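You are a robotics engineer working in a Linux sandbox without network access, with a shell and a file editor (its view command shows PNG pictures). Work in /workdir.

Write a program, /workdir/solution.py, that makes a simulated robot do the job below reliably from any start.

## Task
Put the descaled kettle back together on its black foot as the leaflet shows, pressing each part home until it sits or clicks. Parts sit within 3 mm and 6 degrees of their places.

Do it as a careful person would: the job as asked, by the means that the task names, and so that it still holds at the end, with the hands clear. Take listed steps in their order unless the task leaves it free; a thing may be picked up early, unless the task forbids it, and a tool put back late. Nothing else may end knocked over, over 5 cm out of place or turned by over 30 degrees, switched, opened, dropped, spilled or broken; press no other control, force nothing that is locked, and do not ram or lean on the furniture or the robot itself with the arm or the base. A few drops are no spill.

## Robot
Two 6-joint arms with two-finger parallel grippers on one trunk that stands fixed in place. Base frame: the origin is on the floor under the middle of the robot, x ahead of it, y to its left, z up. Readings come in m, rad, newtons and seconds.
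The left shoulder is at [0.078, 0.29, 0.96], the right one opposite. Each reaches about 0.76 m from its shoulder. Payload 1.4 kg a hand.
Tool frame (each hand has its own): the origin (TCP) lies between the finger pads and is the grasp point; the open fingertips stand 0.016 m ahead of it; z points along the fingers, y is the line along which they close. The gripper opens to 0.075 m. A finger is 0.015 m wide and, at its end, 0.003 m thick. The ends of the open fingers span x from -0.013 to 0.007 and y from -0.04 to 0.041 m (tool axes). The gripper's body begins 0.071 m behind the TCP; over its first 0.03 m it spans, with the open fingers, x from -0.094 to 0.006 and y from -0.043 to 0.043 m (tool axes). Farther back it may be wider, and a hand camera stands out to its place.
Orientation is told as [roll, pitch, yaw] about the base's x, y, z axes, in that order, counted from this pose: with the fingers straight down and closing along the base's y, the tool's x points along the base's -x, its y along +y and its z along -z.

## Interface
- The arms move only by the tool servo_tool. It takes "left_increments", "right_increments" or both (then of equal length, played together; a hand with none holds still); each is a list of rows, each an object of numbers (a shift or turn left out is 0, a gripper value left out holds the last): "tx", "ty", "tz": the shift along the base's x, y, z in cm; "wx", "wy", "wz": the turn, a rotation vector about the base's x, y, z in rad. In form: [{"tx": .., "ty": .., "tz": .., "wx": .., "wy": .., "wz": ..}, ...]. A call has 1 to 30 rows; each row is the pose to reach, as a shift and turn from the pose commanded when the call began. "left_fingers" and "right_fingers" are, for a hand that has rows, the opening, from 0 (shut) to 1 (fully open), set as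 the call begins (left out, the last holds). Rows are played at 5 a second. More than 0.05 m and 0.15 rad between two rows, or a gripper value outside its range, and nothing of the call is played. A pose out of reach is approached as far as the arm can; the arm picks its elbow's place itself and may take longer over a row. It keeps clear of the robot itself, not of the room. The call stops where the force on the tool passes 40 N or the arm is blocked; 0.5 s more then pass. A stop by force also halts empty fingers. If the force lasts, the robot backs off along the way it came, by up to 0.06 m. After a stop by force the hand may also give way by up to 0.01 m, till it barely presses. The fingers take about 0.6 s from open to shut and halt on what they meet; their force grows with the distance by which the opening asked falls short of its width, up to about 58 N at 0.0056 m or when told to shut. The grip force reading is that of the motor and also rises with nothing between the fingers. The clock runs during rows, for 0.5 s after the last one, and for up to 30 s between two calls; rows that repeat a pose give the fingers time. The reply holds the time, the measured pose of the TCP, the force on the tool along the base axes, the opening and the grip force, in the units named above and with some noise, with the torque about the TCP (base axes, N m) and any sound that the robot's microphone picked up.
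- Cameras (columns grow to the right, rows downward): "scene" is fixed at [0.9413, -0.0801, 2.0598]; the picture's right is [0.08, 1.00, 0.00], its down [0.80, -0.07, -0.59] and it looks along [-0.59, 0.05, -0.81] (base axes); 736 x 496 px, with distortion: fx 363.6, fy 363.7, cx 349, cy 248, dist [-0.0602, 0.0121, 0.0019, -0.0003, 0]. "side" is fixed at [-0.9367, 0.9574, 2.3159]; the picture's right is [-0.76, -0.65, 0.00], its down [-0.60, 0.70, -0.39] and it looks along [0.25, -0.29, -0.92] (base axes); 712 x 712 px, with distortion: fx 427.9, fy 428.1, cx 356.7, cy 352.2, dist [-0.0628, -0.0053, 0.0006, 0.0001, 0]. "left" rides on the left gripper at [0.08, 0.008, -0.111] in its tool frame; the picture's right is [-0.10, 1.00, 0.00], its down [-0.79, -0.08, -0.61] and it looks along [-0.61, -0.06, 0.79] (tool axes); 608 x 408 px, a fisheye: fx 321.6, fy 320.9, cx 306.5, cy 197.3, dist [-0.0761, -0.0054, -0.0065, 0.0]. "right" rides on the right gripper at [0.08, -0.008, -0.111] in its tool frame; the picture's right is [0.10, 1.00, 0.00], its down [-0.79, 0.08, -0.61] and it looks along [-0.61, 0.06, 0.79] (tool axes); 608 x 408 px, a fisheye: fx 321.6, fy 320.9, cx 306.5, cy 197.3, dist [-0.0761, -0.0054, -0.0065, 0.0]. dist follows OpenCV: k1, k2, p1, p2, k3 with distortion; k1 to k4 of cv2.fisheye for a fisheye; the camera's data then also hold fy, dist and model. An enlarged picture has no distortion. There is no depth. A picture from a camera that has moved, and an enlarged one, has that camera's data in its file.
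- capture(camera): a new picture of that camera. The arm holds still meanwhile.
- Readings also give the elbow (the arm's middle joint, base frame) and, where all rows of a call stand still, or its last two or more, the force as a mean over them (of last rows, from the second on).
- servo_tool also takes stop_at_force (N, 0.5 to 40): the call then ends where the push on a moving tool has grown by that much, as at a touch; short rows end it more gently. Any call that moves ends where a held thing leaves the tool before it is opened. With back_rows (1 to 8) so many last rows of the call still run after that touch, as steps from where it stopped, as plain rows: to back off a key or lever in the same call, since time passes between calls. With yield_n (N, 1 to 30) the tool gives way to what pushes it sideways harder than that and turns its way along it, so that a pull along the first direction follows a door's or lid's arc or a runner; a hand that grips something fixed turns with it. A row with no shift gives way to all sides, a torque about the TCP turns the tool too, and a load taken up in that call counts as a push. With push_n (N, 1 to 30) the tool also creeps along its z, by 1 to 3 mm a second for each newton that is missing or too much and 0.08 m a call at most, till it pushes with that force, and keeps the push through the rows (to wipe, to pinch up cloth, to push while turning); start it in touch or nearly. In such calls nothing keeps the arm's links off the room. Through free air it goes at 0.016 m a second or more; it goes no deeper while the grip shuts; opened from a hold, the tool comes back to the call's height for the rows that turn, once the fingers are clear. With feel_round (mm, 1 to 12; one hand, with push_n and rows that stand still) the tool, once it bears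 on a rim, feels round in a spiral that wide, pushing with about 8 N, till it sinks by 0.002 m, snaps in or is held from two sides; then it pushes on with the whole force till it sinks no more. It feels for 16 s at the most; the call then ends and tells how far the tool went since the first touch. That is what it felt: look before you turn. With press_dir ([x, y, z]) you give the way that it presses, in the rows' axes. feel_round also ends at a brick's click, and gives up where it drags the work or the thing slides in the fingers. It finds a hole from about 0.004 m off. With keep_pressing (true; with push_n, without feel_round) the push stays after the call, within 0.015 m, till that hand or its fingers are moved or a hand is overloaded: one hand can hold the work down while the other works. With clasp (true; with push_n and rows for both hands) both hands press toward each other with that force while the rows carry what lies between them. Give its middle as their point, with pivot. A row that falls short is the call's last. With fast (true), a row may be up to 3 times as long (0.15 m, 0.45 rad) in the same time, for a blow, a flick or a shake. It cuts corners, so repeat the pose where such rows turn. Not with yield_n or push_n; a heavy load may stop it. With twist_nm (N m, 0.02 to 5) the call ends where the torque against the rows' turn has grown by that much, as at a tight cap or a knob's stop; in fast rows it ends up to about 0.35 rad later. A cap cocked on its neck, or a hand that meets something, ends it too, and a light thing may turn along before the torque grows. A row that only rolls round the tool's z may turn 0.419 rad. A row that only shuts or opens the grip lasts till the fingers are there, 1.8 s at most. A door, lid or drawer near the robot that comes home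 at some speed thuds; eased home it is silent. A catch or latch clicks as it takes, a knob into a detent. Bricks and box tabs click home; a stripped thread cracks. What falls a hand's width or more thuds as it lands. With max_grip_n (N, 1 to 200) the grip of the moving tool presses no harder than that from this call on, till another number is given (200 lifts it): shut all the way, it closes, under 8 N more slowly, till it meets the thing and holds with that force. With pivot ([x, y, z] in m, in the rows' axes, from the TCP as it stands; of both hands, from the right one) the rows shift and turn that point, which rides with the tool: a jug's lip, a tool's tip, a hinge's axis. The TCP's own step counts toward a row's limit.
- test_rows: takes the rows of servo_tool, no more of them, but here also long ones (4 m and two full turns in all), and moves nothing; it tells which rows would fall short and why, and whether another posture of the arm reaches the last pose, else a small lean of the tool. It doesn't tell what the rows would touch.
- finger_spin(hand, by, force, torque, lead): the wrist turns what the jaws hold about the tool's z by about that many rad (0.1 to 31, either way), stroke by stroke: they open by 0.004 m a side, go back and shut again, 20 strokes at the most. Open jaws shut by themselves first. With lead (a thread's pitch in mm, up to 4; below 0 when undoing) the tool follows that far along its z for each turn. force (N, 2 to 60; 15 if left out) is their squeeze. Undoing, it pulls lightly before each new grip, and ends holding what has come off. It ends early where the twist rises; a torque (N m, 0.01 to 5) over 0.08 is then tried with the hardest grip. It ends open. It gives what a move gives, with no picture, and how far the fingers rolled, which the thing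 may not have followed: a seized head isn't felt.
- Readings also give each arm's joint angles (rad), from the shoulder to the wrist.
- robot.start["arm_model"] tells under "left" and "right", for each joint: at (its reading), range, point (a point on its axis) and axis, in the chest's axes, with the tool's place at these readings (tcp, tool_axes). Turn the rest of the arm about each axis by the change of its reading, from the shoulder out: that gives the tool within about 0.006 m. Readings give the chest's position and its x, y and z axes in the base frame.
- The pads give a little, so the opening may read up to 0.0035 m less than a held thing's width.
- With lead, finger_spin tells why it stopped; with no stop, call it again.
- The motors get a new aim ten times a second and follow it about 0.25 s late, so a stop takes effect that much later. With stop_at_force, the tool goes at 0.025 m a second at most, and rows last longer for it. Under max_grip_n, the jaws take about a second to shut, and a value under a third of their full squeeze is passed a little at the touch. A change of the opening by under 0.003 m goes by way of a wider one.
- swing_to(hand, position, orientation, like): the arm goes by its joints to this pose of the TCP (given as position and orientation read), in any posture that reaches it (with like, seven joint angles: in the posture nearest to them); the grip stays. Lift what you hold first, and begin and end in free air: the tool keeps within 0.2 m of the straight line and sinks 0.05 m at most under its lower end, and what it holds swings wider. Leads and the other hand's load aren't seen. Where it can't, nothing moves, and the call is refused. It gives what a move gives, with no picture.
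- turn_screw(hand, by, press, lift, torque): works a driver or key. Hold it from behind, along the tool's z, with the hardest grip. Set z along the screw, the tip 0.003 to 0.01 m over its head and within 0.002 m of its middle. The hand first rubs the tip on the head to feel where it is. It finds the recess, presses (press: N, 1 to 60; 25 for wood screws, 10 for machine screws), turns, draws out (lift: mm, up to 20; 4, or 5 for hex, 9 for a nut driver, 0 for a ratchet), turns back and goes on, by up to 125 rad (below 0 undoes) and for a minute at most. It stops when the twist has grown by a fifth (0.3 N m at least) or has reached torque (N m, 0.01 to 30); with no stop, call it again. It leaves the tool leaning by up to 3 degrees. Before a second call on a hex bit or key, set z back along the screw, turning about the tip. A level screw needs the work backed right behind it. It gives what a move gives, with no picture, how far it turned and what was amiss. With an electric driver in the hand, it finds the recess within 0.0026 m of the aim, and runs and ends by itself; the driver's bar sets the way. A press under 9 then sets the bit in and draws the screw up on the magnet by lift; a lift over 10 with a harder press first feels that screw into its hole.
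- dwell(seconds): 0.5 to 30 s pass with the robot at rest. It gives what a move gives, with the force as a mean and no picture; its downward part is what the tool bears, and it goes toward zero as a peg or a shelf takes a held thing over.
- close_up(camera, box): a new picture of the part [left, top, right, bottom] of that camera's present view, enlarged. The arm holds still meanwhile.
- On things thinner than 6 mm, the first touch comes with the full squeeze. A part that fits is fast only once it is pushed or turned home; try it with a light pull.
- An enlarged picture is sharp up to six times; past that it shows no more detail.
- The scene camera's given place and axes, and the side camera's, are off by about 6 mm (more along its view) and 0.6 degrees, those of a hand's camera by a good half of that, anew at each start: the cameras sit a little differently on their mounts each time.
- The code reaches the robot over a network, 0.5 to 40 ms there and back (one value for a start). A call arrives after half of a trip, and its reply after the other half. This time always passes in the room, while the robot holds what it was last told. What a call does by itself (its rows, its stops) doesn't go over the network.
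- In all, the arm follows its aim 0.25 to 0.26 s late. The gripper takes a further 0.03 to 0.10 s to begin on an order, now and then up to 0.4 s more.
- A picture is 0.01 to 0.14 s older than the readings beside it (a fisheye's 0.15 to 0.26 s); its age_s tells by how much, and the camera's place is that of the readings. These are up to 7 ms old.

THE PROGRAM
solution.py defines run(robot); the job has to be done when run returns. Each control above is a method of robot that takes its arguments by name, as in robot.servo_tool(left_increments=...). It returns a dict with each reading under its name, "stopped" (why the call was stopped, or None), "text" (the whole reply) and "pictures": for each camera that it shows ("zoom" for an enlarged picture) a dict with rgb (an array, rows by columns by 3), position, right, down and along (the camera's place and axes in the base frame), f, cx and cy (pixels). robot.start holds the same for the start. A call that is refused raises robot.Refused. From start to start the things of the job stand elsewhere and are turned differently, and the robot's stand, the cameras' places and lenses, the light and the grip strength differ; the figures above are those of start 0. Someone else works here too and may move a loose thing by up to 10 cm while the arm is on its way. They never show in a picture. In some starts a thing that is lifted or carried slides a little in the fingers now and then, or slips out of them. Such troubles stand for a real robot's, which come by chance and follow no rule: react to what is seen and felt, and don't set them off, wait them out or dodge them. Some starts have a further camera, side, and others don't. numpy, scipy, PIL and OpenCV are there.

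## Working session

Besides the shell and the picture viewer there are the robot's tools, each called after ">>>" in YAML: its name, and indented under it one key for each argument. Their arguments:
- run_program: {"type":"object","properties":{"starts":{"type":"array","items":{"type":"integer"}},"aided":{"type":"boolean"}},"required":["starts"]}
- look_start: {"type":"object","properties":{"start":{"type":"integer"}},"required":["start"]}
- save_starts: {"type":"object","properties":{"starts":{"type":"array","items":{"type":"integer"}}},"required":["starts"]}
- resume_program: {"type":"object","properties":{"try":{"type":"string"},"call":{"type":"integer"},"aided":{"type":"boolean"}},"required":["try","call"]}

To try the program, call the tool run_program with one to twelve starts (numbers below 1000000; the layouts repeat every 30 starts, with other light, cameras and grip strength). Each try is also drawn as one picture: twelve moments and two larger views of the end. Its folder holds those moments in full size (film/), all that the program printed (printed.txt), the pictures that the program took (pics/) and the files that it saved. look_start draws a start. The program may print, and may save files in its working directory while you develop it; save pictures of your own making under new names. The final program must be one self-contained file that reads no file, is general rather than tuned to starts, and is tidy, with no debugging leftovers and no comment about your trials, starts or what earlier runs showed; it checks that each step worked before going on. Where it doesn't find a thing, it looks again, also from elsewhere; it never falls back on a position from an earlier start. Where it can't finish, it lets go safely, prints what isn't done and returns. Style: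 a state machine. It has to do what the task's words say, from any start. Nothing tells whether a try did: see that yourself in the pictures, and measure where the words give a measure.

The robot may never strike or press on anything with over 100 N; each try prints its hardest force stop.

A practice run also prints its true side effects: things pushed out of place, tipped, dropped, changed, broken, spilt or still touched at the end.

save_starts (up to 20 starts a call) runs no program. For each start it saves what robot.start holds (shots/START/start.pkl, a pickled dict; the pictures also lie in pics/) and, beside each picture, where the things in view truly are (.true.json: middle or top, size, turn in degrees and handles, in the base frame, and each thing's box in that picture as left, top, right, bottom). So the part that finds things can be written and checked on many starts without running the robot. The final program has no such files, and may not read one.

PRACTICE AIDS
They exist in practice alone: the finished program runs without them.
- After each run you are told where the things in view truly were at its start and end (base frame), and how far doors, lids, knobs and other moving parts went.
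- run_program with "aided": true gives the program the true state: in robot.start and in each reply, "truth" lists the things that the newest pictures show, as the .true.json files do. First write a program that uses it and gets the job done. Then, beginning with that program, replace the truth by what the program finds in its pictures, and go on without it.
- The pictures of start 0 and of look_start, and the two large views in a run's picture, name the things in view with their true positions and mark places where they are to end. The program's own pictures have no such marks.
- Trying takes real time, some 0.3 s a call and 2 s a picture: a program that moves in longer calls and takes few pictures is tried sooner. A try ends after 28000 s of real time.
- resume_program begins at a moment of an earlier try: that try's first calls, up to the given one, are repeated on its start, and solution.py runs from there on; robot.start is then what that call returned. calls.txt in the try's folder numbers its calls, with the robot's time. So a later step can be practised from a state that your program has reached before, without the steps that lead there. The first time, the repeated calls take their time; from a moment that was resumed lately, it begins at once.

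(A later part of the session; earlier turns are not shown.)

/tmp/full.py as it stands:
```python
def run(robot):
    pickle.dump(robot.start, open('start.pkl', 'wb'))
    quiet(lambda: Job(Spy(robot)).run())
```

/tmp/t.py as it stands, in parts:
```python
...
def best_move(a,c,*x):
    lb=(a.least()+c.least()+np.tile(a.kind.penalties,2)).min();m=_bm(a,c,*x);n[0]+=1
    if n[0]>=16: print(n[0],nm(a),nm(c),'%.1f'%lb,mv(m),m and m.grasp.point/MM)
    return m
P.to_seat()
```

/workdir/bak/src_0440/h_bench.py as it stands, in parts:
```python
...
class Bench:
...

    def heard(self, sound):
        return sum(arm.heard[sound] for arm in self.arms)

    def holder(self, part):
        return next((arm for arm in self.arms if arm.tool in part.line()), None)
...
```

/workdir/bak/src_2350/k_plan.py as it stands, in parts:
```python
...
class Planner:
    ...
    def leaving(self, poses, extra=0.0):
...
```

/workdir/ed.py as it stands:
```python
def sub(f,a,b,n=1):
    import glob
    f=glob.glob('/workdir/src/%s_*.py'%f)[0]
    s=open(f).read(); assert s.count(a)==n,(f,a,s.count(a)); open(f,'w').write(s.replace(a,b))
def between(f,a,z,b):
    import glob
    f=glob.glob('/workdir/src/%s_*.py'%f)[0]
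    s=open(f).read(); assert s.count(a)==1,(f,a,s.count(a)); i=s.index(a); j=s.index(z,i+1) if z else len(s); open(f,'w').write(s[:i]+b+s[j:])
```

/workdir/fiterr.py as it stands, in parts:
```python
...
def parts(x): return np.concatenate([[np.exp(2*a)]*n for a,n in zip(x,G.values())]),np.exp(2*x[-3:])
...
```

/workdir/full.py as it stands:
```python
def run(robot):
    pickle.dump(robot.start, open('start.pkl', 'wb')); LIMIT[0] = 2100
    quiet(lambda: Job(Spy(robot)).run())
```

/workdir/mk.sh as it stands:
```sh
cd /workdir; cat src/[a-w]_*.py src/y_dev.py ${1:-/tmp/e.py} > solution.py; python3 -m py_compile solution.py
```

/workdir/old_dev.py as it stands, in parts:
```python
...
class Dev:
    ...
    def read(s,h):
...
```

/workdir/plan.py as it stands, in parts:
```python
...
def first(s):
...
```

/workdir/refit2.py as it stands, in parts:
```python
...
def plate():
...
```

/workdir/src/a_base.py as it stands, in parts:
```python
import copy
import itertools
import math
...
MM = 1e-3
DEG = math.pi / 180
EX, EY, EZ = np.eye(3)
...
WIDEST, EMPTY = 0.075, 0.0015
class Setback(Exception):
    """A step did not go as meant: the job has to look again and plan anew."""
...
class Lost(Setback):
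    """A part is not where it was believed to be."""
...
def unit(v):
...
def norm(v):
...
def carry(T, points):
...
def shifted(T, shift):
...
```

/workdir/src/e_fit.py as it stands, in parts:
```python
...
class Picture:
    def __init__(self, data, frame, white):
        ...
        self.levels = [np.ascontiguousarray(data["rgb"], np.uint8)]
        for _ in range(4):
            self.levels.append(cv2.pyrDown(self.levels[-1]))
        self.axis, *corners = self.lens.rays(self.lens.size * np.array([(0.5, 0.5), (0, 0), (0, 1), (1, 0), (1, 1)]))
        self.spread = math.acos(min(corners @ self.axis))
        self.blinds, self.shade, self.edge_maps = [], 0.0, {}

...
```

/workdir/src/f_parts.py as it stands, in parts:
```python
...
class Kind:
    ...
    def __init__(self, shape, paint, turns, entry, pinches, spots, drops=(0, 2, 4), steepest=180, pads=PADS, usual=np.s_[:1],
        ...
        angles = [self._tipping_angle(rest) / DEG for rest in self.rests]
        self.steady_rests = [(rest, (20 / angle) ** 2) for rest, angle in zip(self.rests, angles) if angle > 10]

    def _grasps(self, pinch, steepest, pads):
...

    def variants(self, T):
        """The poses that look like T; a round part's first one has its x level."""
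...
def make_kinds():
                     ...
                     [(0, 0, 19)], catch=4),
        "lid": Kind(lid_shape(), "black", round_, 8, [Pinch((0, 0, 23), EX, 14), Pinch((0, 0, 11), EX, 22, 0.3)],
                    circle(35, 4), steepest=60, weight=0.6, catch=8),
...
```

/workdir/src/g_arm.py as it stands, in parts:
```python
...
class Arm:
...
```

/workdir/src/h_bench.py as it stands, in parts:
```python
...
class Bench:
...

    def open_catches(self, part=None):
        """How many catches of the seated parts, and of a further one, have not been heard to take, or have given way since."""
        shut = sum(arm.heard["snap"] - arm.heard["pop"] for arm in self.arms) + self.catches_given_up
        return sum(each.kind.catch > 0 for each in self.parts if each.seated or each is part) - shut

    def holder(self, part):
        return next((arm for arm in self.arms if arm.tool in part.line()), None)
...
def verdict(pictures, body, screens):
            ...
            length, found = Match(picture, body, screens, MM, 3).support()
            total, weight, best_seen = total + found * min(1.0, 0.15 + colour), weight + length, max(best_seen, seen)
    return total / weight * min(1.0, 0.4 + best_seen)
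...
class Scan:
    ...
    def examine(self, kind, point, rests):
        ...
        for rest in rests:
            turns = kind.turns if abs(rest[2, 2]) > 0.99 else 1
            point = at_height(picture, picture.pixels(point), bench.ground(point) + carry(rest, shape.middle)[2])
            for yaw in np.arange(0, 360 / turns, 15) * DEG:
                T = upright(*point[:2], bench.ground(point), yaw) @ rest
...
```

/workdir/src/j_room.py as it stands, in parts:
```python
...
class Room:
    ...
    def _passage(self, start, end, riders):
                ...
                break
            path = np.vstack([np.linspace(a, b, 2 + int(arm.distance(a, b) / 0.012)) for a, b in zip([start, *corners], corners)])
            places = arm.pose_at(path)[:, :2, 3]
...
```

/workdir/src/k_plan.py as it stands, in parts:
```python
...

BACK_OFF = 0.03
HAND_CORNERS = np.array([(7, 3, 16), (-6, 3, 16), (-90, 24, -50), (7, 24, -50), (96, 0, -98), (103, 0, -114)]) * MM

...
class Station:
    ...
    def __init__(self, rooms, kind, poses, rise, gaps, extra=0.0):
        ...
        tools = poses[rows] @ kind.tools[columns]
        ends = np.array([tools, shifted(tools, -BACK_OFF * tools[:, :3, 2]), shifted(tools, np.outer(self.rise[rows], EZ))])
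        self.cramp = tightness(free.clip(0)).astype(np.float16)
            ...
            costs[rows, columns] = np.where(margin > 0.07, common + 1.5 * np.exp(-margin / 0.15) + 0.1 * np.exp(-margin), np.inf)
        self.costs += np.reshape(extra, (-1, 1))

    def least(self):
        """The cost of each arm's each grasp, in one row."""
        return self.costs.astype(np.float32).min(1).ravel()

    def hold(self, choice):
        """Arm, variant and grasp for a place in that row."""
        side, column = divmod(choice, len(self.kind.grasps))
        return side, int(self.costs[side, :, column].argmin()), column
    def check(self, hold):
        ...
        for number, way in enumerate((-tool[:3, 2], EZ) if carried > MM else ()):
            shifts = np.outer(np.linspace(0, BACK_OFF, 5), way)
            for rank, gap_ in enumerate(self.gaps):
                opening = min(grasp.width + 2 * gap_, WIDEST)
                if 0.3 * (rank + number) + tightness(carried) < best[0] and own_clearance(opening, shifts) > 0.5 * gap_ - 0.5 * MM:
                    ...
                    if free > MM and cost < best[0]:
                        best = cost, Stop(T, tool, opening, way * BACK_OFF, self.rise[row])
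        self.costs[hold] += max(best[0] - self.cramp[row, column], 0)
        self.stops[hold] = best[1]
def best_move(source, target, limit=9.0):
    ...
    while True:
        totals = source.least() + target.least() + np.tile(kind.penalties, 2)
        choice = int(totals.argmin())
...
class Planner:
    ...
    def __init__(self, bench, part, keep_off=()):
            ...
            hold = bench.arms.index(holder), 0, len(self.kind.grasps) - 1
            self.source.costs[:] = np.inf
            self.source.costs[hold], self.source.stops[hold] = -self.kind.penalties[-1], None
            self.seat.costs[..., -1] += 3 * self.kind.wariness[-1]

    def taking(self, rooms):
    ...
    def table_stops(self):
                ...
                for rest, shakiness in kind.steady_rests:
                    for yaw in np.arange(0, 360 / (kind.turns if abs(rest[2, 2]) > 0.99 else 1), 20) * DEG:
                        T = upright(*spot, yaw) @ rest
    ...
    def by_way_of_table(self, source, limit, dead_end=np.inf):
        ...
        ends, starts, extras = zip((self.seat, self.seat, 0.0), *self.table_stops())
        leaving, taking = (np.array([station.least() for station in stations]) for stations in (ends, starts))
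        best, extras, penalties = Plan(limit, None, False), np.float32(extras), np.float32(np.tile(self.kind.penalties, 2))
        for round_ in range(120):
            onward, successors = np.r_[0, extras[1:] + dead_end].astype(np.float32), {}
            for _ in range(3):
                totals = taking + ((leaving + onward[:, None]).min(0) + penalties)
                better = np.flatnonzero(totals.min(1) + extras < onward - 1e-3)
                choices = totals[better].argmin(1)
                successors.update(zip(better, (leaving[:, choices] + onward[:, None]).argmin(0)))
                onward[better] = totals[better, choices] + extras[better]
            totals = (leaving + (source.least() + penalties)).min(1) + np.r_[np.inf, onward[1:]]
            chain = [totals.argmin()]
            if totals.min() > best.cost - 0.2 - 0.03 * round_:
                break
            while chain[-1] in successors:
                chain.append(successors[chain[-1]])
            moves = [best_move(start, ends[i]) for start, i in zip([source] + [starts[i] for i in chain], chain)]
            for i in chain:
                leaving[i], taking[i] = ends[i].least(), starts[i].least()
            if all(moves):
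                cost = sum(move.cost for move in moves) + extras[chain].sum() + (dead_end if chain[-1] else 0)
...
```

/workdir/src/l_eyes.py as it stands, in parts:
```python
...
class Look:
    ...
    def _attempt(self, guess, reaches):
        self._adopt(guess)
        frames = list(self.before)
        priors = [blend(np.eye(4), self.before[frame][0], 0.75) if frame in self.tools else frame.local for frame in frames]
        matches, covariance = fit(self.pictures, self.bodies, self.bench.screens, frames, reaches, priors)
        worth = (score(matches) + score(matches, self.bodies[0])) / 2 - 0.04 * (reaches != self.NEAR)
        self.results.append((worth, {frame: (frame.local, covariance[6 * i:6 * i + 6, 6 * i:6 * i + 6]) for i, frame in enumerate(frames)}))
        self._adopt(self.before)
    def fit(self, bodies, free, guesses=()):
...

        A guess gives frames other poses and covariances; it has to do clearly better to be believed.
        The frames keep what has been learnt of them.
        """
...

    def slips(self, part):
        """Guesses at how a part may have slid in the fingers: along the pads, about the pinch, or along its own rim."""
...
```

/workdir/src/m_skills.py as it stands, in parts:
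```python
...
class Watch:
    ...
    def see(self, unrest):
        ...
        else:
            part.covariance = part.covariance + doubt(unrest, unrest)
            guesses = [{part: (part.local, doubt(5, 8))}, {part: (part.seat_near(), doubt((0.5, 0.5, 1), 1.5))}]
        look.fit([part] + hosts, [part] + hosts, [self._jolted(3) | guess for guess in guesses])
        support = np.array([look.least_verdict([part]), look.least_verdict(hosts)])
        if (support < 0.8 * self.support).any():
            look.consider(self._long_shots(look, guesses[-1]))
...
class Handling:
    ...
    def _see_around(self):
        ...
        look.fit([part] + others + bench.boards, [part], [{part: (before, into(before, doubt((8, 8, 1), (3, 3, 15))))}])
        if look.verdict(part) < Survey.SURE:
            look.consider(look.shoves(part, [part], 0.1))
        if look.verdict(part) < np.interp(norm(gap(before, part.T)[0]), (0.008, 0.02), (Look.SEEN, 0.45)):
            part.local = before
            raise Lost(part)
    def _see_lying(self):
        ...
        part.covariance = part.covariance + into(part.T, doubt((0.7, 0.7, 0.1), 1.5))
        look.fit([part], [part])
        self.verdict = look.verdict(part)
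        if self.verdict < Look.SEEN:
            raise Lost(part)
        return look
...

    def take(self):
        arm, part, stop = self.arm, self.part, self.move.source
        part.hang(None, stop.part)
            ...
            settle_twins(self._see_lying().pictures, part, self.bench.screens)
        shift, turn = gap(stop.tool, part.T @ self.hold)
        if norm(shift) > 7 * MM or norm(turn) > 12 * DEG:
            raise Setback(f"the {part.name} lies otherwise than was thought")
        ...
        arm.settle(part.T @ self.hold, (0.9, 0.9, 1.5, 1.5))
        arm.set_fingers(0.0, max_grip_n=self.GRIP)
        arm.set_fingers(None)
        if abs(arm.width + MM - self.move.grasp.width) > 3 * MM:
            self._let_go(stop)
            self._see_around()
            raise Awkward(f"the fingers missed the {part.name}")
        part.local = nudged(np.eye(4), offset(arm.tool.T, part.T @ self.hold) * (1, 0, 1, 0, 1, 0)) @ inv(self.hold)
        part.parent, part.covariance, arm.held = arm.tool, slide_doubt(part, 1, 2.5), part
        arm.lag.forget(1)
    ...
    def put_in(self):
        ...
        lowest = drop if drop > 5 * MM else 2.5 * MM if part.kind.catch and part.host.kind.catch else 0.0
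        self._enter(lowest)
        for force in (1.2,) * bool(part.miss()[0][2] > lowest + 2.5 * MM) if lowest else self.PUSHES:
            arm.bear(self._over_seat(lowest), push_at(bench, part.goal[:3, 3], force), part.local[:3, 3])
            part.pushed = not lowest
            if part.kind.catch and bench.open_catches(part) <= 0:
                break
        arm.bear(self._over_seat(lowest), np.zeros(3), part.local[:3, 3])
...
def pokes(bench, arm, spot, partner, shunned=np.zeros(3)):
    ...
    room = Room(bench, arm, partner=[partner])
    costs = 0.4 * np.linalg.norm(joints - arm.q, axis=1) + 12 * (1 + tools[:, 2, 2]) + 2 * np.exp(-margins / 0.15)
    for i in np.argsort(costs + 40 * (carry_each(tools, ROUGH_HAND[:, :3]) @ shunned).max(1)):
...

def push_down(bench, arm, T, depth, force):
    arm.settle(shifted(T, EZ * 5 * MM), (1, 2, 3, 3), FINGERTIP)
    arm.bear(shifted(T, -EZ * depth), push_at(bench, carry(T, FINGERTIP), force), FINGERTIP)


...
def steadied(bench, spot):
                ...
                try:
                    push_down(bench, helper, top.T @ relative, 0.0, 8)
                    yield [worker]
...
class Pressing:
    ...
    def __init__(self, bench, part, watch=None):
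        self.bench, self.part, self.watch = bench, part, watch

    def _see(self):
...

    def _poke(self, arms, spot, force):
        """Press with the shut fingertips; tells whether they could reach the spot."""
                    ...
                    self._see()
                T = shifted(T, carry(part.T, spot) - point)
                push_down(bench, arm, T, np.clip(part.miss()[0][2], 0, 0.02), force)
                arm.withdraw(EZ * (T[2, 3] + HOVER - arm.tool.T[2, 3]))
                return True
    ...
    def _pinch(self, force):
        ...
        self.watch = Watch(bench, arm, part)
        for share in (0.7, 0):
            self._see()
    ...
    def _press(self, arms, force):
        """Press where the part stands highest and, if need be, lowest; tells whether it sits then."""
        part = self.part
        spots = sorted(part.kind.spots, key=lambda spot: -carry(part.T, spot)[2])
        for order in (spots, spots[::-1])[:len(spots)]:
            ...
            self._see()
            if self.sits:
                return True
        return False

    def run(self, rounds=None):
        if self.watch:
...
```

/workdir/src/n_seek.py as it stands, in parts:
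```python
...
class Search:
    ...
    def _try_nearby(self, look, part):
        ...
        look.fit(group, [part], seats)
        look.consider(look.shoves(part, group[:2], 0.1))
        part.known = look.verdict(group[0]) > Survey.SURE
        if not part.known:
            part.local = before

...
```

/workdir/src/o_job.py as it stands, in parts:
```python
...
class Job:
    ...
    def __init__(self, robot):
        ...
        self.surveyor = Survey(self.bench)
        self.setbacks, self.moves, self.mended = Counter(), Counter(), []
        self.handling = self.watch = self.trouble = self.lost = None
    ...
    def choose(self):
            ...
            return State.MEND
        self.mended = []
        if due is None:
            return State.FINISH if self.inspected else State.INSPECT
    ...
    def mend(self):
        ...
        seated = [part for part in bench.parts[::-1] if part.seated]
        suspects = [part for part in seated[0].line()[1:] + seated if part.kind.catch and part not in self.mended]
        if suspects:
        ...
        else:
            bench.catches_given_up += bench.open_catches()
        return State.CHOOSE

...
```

```bash
cd /workdir; cat plan.sh plan.py; sh plan.sh 'handle' 2>&1 | cut -c1-200
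```

```text
(timeout 560 python3 plan.py 0 2 4 6 8 10 12 14 > /tmp/p0.txt 2>&1 & timeout 560 python3 plan.py 1 3 5 7 9 17 18 > /tmp/p1.txt 2>&1; wait); cat /tmp/p0.txt /tmp/p1.txt | sed 's/; /\n/g' | grep "site\|NONE\|rror\|line\|$1" | tr '\n' ';' | sed 's/;\([0-9]* site\)/\n\1/g' | sed 's/  */ /g' | cut -c1-330
exec(open('/workdir/dev.py').read())
def first(s):
    if s>9: return bench_of(s)
    n=min(int(f.split('_')[-1][:-4]) for f in glob.glob('/workdir/runs/023_start%d/state_*.pkl'%s));b=bench_at('023_start%d'%s,n)
    for a in b.arms: a.q=a.parked;a.flange.local=a.pose_at(a.q)
    return b
for s in map(int,sys.argv[1:]):
    t=time.time();b=first(s);b.site=choose_site(b);o=['%d site %s %.0f'%(s,b.site[:2,3],heading(b.site)/DEG)]
    for due in b.parts:
        for k in range(8):
            t0=time.time();p,(c,m,f)=next_move(b,due)
            if not m: o.append('%s NONE at %s up %s %.0fs'%(due.name,due.T[:3,3],due.T[2,:3],time.time()-t0));break
            if not f or m.cost>3.3: o.append('%s%s %s'%(p.kind.name,'' if f else '>%s/%.0f(%.1f %.0fs)'%(m.target.part[:2,3],math.acos(np.clip(m.target.part[2,2],-1,1))/DEG,c,time.time()-t0),mv(m)+(str(carry(inv(m.grasp.tool),m.grasp.point)[::2]/MM) if p.name=='handle' else '')))
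            p.local=m.target.tool@inv(inv(p.T)@m.source.tool)
            if f: break
        due.hang(due.host,due.goal if due.host else b.site);due.seated=True
    print('; '.join(o),'%.0fs'%(time.time()-t),flush=True)
0 site [ 0.4 -0.02] 68
2 site [ 0.4 -0.01] 69;handle>[0.41 0.15]/89(5.7 2s) l1.2[6/7 1/7][0. 9.5]
4 site [ 0.38 -0.02] 68;handle>[ 0.32 -0.1 ]/89(5.2 2s) r0.7[2/7 1/7][-1. 8.] 18s
6 site [ 0.38 -0.02] 68
8 site [ 0.38 -0.06] 61;handle>[0.4 0.07]/89(9.3 3s) r1.8[28/7 28/7][0. 9.5];handle>[0.4 0.21]/89(5.5 2s) l0.7[1/7 1/7][-1. 8.] 20s
10 site [ 0.38 -0.02] 68;handle>[0.38 0.16]/89(6.6 3s) r1.7[9/7 9/7][-1. 8.] 64s
12 site [ 0.4 -0.02] 68
14 site [ 0.38 -0.02] 68;handle>[0.28 0.12]/89(9.0 4s) r4.0[16/7 21/7][ 0. 11.]
1 site [ 0.4 -0.02] 68;handle>[ 0.37 -0.56]/89(8.8 2s) r1.8[21/7 21/7][0. 9.5];handle>[ 0.38 -0.58]/89(5.3 2s) r0.7[1/7 1/7][-1. 8.]
3 site [ 0.38 -0.03] 66;handle>[ 0.49 -0.35]/89(5.1 8s) r0.5[2/7 1/7][-1. 6.]
5 site [ 0.4 -0.05] 63;limescale filter NONE at [ 0.6 -0.13 0.74] up [-0.91 -0.04 0.4 ] 9s;handle>[ 0.36 -0.19]/89(9.4 3s) l2.7[41/7 46/7][0. 9.5];handle>[ 0.43 -0.15]/89(5.0 2s) r0.6[1/7 1/7][-1. 6.]
7 site [ 0.4 -0.02] 68;handle>[0.4 0.17]/89(9.4 3s) r2.6[34/7 34/7][0. 9.5];handle>[0.46 0.28]/89(5.1 2s) l0.5[1/7 1/7][-1. 6.] 35s
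9 site [ 0.38 -0.02] 68;handle>[ 0.61 -0.42]/89(5.1 2s) r0.8[9/7 9/7][-1. 8.] 21s
17 site [ 0.38 -0.02] 68;handle>[ 0.49 -0.52]/89(5.1 2s) r0.9[9/7 9/7][-1. 8.] 19s
18 site [ 0.38 -0.03] 66;
```

```bash
cd /workdir; cat > /tmp/e1.py <<'E'
from ed import *
# depth penalty
sub('l','''        self._adopt(guess)
        frames = list(self.before)
''','''        frames, middle = list(self.before), self.bodies[0].middle
        self._adopt(guess)
''')
sub('l','''        worth = (score(matches) + score(matches, self.bodies[0])) / 2 - 0.04 * (reaches != self.NEAR)
''','''        unseen = min(abs((self.bodies[0].middle - middle) @ unit(middle - picture.eye)) for picture in self.pictures)
        worth = (score(matches) + score(matches, self.bodies[0])) / 2 * np.interp(unseen, (0, 7 * MM), (1, 0.88))
        worth -= 0.04 * (reaches != self.NEAR)
''')
sub('l','''        A guess gives frames other poses and covariances; it has to do clearly better to be believed.
        The frames''','''        A guess gives frames other poses and covariances; it has to do clearly better to be believed, the
        more so if it moves the first body along the line of sight. The frames''')
sub('l','''    def slips(self, part):''','''    def tumbles(self, part):
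        """Guesses at how a part on the table may have turned or tipped over where it is."""
        place = *part.middle[:2], self.bench.ground(part.middle)
        poses = [upright(*place, yaw) @ rest for rest in part.kind.rests for yaw in part.kind.yaws(rest, 12)]
        return [{part: (T, into(T, doubt((4, 4, 1.5), (4, 4, 8))))} for T in self.scout(part, [part], poses, np.array([EX, EY]))]

    def slips(self, part):''')
sub('f','''    def variants(self, T):''','''    def yaws(self, rest, step):
        """The headings, some degrees apart, in which a rest looks different."""
        return np.arange(0, 360 / (self.turns if abs(rest[2, 2]) > 0.99 else 1), step) * DEG

    def variants(self, T):''')
sub('k','''for yaw in np.arange(0, 360 / (kind.turns if abs(rest[2, 2]) > 0.99 else 1), 20) * DEG:''','''for yaw in kind.yaws(rest, 20):''')
sub('h','''            turns = kind.turns if abs(rest[2, 2]) > 0.99 else 1
''','')
sub('h','''for yaw in np.arange(0, 360 / turns, 15) * DEG:''','''for yaw in kind.yaws(rest, 15):''')
sub('f','''for rest, angle in zip(self.rests, angles) if angle > 10]''','''for rest, angle in zip(self.rests, angles)
                             if angle > (8.5 if abs(rest[2, 2]) > 0.99 else 13.5)]''')
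sub('f','''Pinch((0, 0, 23), EX, 14)''','''Pinch((0, 0, 25), EX, 14)''')
sub('h','''found * min(1.0, 0.15 + colour), weight''','''found * min(1.0, 0.15 + 0.25 * picture.shade + colour), weight''')
sub('h','''            total, weight, best_seen = total + found * min(1.0, 0.15 + 0.25 * picture.shade + colour), weight + length, max(best_seen, seen)
''','''            total += found * min(1.0, 0.15 + 0.25 * picture.shade + colour)
            weight, best_seen = weight + length, max(best_seen, seen)
''')
# way off
sub('k','''BACK_OFF = 0.03
''','''BACK_OFFS = np.array([30, 36, 42, 50, 58, 66]) * MM
''')
sub('k','''-BACK_OFF * tools''','''-BACK_OFFS[0] * tools''')
sub('k','''            shifts = np.outer(np.linspace(0, BACK_OFF, 5), way)
            for rank, gap_ in enumerate(self.gaps):
''','''            length = next((length for length in BACK_OFFS if own_clearance(0.0, [way * length]) > 9 * MM), None)
            if not length or room.arm.solve(shifted(tool, way * length))[1] < 0.04:
                continue
            shifts = np.outer(np.linspace(0, length, 2 + int(length / 0.009)), way)
            for rank, gap_ in enumerate(self.gaps):
''')
sub('k','''way * BACK_OFF, self''','''way * length, self''')
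sub('j','''arm.distance(a, b) / 0.012''','''arm.distance(a, b) / 0.009''')
# take
sub('m','''        if look.verdict(part) < Survey.SURE:
            look.consider(look.shoves(part, [part], 0.1))
''','''        if look.verdict(part) < Survey.SURE:
            look.consider(look.shoves(part, [part], 0.1))
            look.consider(look.tumbles(part))
''')
sub('m','''        look.fit([part], [part])
        self.verdict''','''        look.fit([part], [part])
        if look.verdict(part) < Survey.SURE:
            look.consider([{part: (part.local, doubt(4, 12))}] + look.tumbles(part))
        self.verdict''')
between('m','''        shift, turn = gap(stop.tool, part.T @ self.hold)
''','''        arm.set_fingers(0.0, max_grip_n=self.GRIP)''','''        self._check_place(stop.tool, 7, 12)
        arm.settle(shifted(part.T @ self.hold, 0.8 * stop.way_off), (1.2, 3, 1.5, 1.5))
        planned = part.T @ self.hold
        arm.glide(planned, 6 * MM)
        try:
            self._see_lying()
            self._check_place(planned, 5, 9)
            arm.settle(part.T @ self.hold, (0.9, 0.9, 1.5, 1.5))
''')
between('m','''        arm.set_fingers(0.0, max_grip_n=self.GRIP)''','''        part.local = nudged(np.eye(4), offset(arm.tool.T''','''            arm.set_fingers(0.0, max_grip_n=self.GRIP)
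            arm.set_fingers(None)
            if arm.width < EMPTY or abs(arm.width + MM - self.move.grasp.width) > 3 * MM:
                raise Lost(part)
        except Setback:
            self._let_go(stop)
            raise
''')
sub('m','''    def take(self):
        arm, part, stop''','''    def _check_place(self, tool, mm, degrees):
        """Make sure that the part still lies much as it did when a tool pose was chosen for it."""
        shift, turn = gap(tool, self.part.T @ self.hold)
        if norm(shift) > mm * MM or norm(turn) > degrees * DEG:
            raise Setback(f"the {self.part.name} lies otherwise than was thought")

    def take(self):
        arm, part, stop''')
sub('n','''        look.consider(look.shoves(part, group[:2], 0.1))
''','''        look.consider(look.shoves(part, group[:2], 0.1))
        if not (part.seated or part.entered):
            look.consider(look.tumbles(part))
''')
# watch
sub('m','''            part.covariance = part.covariance + doubt(unrest, unrest)
            guesses = [{part: (part.local, doubt(5, 8))}, {part: (part.seat_near(), doubt((0.5, 0.5, 1), 1.5))}]
''','''            guesses = [{part: (part.local, doubt(5, 8))}, {part: (part.seat_near(), doubt((0.5, 0.5, 1), 1.5))}]
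            part.local = blend(shifted(part.seat_near(), EZ * part.miss()[0][2]), part.local, 0.5)
            part.covariance = doubt((0.6, 0.6, 2), (1.5, 1.5, 2.5))
''')
# pressing
sub('m','''    for _ in range(4):
        if Room(bench, arm).clearance(arm.q, hand_balls(0.0)) < 2 * MM:
            arm.withdraw(EZ * 0.012)
''','')
sub('m','12 * (1 + tools[:, 2, 2])','24 * (1 + tools[:, 2, 2])')
sub('m','''def push_down(bench, arm, T, depth, force):
    arm.settle(shifted(T, EZ * 5 * MM), (1, 2, 3, 3), FINGERTIP)
    arm.bear(shifted(T, -EZ * depth), push_at(bench, carry(T, FINGERTIP), force), FINGERTIP)
''','''def lowest_edge(T):
    """From the middle of the shut fingertips to where they first meet a level top."""
    return -T[:3, :3] @ (np.clip(T[2, :3] / 0.1, -1, 1) * (5.5, 2.4, 0) * MM)


def push_down(arm, T, depth, force):
    arm.settle(shifted(T, EZ * 4 * MM), (1, 2, 2, 3), FINGERTIP)
    arm.bear(shifted(T, -EZ * depth), force, FINGERTIP)
''')
sub('m','push_down(bench, helper, top.T @ relative, 0.0, 8)','push_down(helper, top.T @ relative, 0.0, -8 * EZ)')
sub('m','''                T = shifted(T, carry(part.T, spot) - point)
                push_down(bench, arm, T, np.clip(part.miss()[0][2], 0, 0.02), force)
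''','''                T = shifted(T, carry(part.T, spot) - point - lowest_edge(T) * (len(part.kind.spots) == 1))
                push_down(arm, T, np.clip(part.miss()[0][2], 0, 0.02), push_at(bench, point, force) if other in arms else -force * EZ)
''')
between('m','''        self.bench, self.part, self.watch = bench, part, watch
''','''    def _poke(''','''        self.bench, self.part, self.watch, self.snaps = bench, part, watch, bench.heard("snap")

    def _see(self):
        part = self.part
        self.watch.see(1.5)
        if part.kind.catch and self.sits:
            part.local = blend(part.seat_near(), part.local, 0.2)
        if not part.entered:
            raise Setback(f"the {part.name} is not in its seat")

    @property
    def sits(self):
        if self.part.kind.catch:
            return self.bench.open_catches(self.part) <= 0
        return self.part.pushed and self.part.within(MM, 2 * MM, 3.5)

''')
sub('m','''tells whether it sits then."""
        part = self.part
''','''tells whether that is enough.

        After a click, it is more likely another catch that is open.
        """
        part, clicked = self.part, self.bench.heard("snap") > self.snaps
''')
sub('m','''            if self.sits:
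                return True
        return False

    def run''','''            if self.sits:
                return True
        return clicked

    def run''')
sub('m','for share in (0.7, 0):','for share in (0.8, 0):')
sub('h','''        shut = sum(arm.heard["snap"] - arm.heard["pop"] for arm in self.arms) + self.catches_given_up
''','''        shut = self.heard("snap") - self.heard("pop") + self.catches_given_up
''')
sub('h','''    def open_catches(self''','''    def heard(self, sound):
        return sum(arm.heard[sound] for arm in self.arms)

    def open_catches(self''')
sub('o','''        self.mended = []
        if due is None''','''        self.mended.clear()
        bench.catches_given_up += min(bench.open_catches(due if due and due.entered else None), 0)
        if due is None''')
sub('o','self.mended = Counter(), Counter(), []','self.mended = Counter(), Counter(), Counter()')
between('o','''        suspects = [part for''','''        else:
            bench.catches_given_up += bench.open''','''        suspect = min([part for part in seated[0].line()[1:] + seated if part.kind.catch and not bench.buried(part)], key=self.mended.__getitem__, default=None)
        if suspect and self.mended[suspect] < 2:
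            self.mended[suspect] += 1
            Pressing(bench, suspect).run(2 * self.mended[suspect])
''')
sub('h','''    def holder(self, part):''','''    def buried(self, part):
        """Whether a part lies under the heating plate."""
        return any(each.seated and each.kind.name == "plate" for each in self.parts[self.parts.index(part) + 1:])

    def holder(self, part):''')
E
PYTHONPATH=. python3 /tmp/e1.py; sh mk.sh full.py; grep -n "SURE" src/i_survey.py | head -2; sed -i 's/if n\[0\]>=16/if 0/; s/^P.to_seat()/p=P.to_seat();print(p.cost,mv(p.move),p.move.target.part[2,:3],n)/' /tmp/t.py; time python3 /tmp/t.py
```

```text
95:    SURE, LIKELY = 0.52, 0.42
180:            if best[0] > self.SURE:
14.247236251831055 r2.3[46/7 45/7] [-0.  0. -1.] [85]
real	0m8.149s
user	0m7.737s
sys	0m0.262s
```

```bash
cd /workdir; cat > /tmp/e1.py <<'E'
from ed import *
sub('o','''        bench.catches_given_up += min(bench.open_catches(due if due and due.entered else None), 0)
''','''        bench.catches_given_up = max(0, bench.catches_given_up + min(bench.open_catches(due if due and due.entered else None), 0))
''')
between('k','''        self.costs += np.reshape(extra, (-1, 1))
''','''    def hold(self, choice):''','''        self.costs += np.reshape(extra, (-1, 1))
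        self.least = self.costs.astype(np.float32).min(1).ravel()

    def charge(self, holds, more):
        """Add to the cost of some holds, and keep the row of each arm's each grasp's least cost up to date."""
        self.costs[holds] += more
        self.least.reshape(2, -1)[:, holds[-1]] = self.costs[:, :, holds[-1]].min(1)

''')
sub('k','self.costs[hold] += max(best[0] - self.cramp[row, column], 0)','self.charge(hold, max(best[0] - self.cramp[row, column], 0))')
sub('k','source.least() + target.least() + np','source.least + target.least + np')
sub('k','''            self.source.costs[:] = np.inf
            self.source.costs[hold], self.source.stops[hold] = -self.kind.penalties[-1], None
            self.seat.costs[..., -1] += 3 * self.kind.wariness[-1]
''','''            self.source.charge(np.s_[:, :, :], np.inf)
            self.source.costs[hold], self.source.stops[hold] = 0, None
            self.source.charge(hold, -self.kind.penalties[-1])
            self.seat.charge(np.s_[:, :, -1], 3 * self.kind.wariness[-1])
''')
between('k','''        leaving, taking = (np.array(''','''            chain = [totals.argmin()]''','''        best, extras, penalties = Plan(limit, None, False), np.float32(extras), np.float32(np.tile(self.kind.penalties, 2))
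        for round_ in range(120):
            onward, successors = np.r_[0, extras[1:] + dead_end].astype(np.float32), {}
            for _ in range(3):
                before = onward.copy()
                in_hand = penalties + functools.reduce(np.minimum, (end.least + cost for end, cost in zip(ends, before) if cost < best.cost))
                for i, start in enumerate(starts):
                    totals = start.least + in_hand
                    choice = totals.argmin()
                    if totals[choice] + extras[i] < onward[i] - 1e-3:
                        onward[i], successors[i] = totals[choice] + extras[i], (choice, before)
            taken = source.least + penalties
            totals = np.r_[np.inf, onward[1:]] + [(end.least + taken).min() for end in ends]
''')
sub('k','''                chain.append(successors[chain[-1]])
''','''                choice, costs = successors.pop(chain[-1])
                chain.append((costs + [end.least[choice] for end in ends]).argmin())
''')
sub('k','''            for i in chain:
                leaving[i], taking[i] = ends[i].least(), starts[i].least()
''','')
sub('a','import itertools','import functools\nimport itertools')
sub('m','''        self._enter(lowest)
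''','''        try:
            self._enter(lowest)
        except Setback:
            arm.withdraw(EZ * max(part.kind.approach - part.miss()[0][2], MM))
            raise
''')
E
PYTHONPATH=. python3 /tmp/e1.py; sh mk.sh full.py; sed -i 's/least()/least/g' /tmp/t.py; time python3 /tmp/t.py; sed -i "s/'%.0fs'%(time.time()-t),flush/'; site %.0fs %dMB'%(time.time()-t,__import__('resource').getrusage(0).ru_maxrss>>10),flush/" plan.py; time sh plan.sh '[lr][4-9]\.[0-9]\['
```

```text
14.247236251831055 r2.3[46/7 45/7] [-0.  0. -1.] [85]
0 site [ 0.4 -0.02] 68;site 20s 242MB
2 site [ 0.4 -0.01] 69;site 58s 251MB
4 site [ 0.38 -0.02] 68;site 18s 252MB
6 site [ 0.38 -0.02] 68;control block NONE at [ 0.49 -0.34 0.76] up [-0.05 -0. -1. ] 1s;filter r5.2[53/7 57/4];gauge r4.0[38/7 52/4] ;site 59s 255MB
8 site [ 0.38 -0.06] 61;site 22s 255MB
10 site [ 0.38 -0.02] 68;site 57s 255MB
12 site [ 0.4 -0.02] 68;control block NONE at [ 0.45 -0.5 0.75] up [-0. -0. -1.] 1s;site 38s 270MB
14 site [ 0.38 -0.02] 68;site 28s 270MB
1 site [ 0.4 -0.02] 68;site 29s 243MB
3 site [ 0.38 -0.03] 66;site 33s 253MB
5 site [ 0.4 -0.05] 63;limescale filter NONE at [ 0.6 -0.13 0.74] up [-0.91 -0.04 0.4 ] 7s;site 35s 253MB
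7 site [ 0.4 -0.02] 68;control block NONE at [ 0.43 -0.52 0.76] up [ 0.18 0.05 -0.98] 1s;filter r5.3[4/3 70/4];site 36s 258MB
9 site [ 0.38 -0.02] 68;site 22s 258MB
17 site [ 0.38 -0.02] 68;site 23s 265MB
18 site [ 0.38 -0.03] 66;control block NONE at [ 0.25 -0.43 0.76] up [-0.24 -0.06 -0.97] 1s;site 34s 278MB;
real	0m7.325s
user	0m7.200s
sys	0m0.095s

real	5m0.848s
user	8m29.111s
sys	0m0.838s
```

```bash
cd /workdir; cat > /tmp/e1.py <<'E'
from ed import *
sub('f','8.5 if abs(rest[2, 2]) > 0.99 else','8.5 if np.abs(rest[2, :3]).max() > 0.99 else')
E
PYTHONPATH=. python3 /tmp/e1.py; cat > /tmp/t.py <<'E'
import sys;sys.argv=sys.argv[:1]
exec(open('/workdir/plan.py').read())
b=first(5);b.site=choose_site(b);h=b.P['limescale filter']
for due in b.parts:
    if due is h: break
    due.hang(due.host,due.goal if due.host else b.site);due.seated=True
P=Planner(b,h);print('seat',mv(best_move(P.seat,P.seat,30)),'src',mv(best_move(P.source,P.source,30)),b.lift_of(h.shape,h.T),h.T)
_bm=best_move;n=[0]
def nm(s): return 'src' if s is P.source else 'seat' if s is P.seat else '%s%s'%(carry(s.poses[0],h.shape.middle)[:2].round(2),s.poses[0][2,:3].round(1))
def best_move(a,c,*x):
    lb=(a.least+c.least+np.tile(a.kind.penalties,2)).min();m=_bm(a,c,*x);n[0]+=1
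    if n[0]<16: print(n[0],nm(a),nm(c),'%.1f'%lb,mv(m),m and m.grasp.point/MM)
    return m
p=P.to_seat();print(p.cost,n)
E
python3 plan.py 12 | cut -c1-600 & python3 /tmp/t.py; wait
```

```text
seat r1.7[10/4 10/4] src NONE -0.0001577482627742599 [[ 0.11  0.93  0.34  0.6 ]
 [-0.39  0.35 -0.85 -0.13]
 [-0.91 -0.04  0.4   0.74]
 [ 0.    0.    0.    1.  ]]
1 src seat inf NONE None
30.0 [1]
12 site [ 0.4  -0.02] 68; thermostat>[ 0.37 -0.54]/0(3.0 4s) r0.2[1/7 0/7]; filter>[ 0.43 -0.09]/67(5.2 4s) r0.6[28/7 29/7]; block>[ 0.49 -0.53]/180(12.1 3s) r0.9[10/7 10/7]; block>[0.35 0.14]/90(9.6 3s) r2.5[33/7 57/7]; thermostat>[ 0.35 -0.5 ]/73(5.9 10s) r0.8[10/7 7/7] ; site 41s 259MB
```

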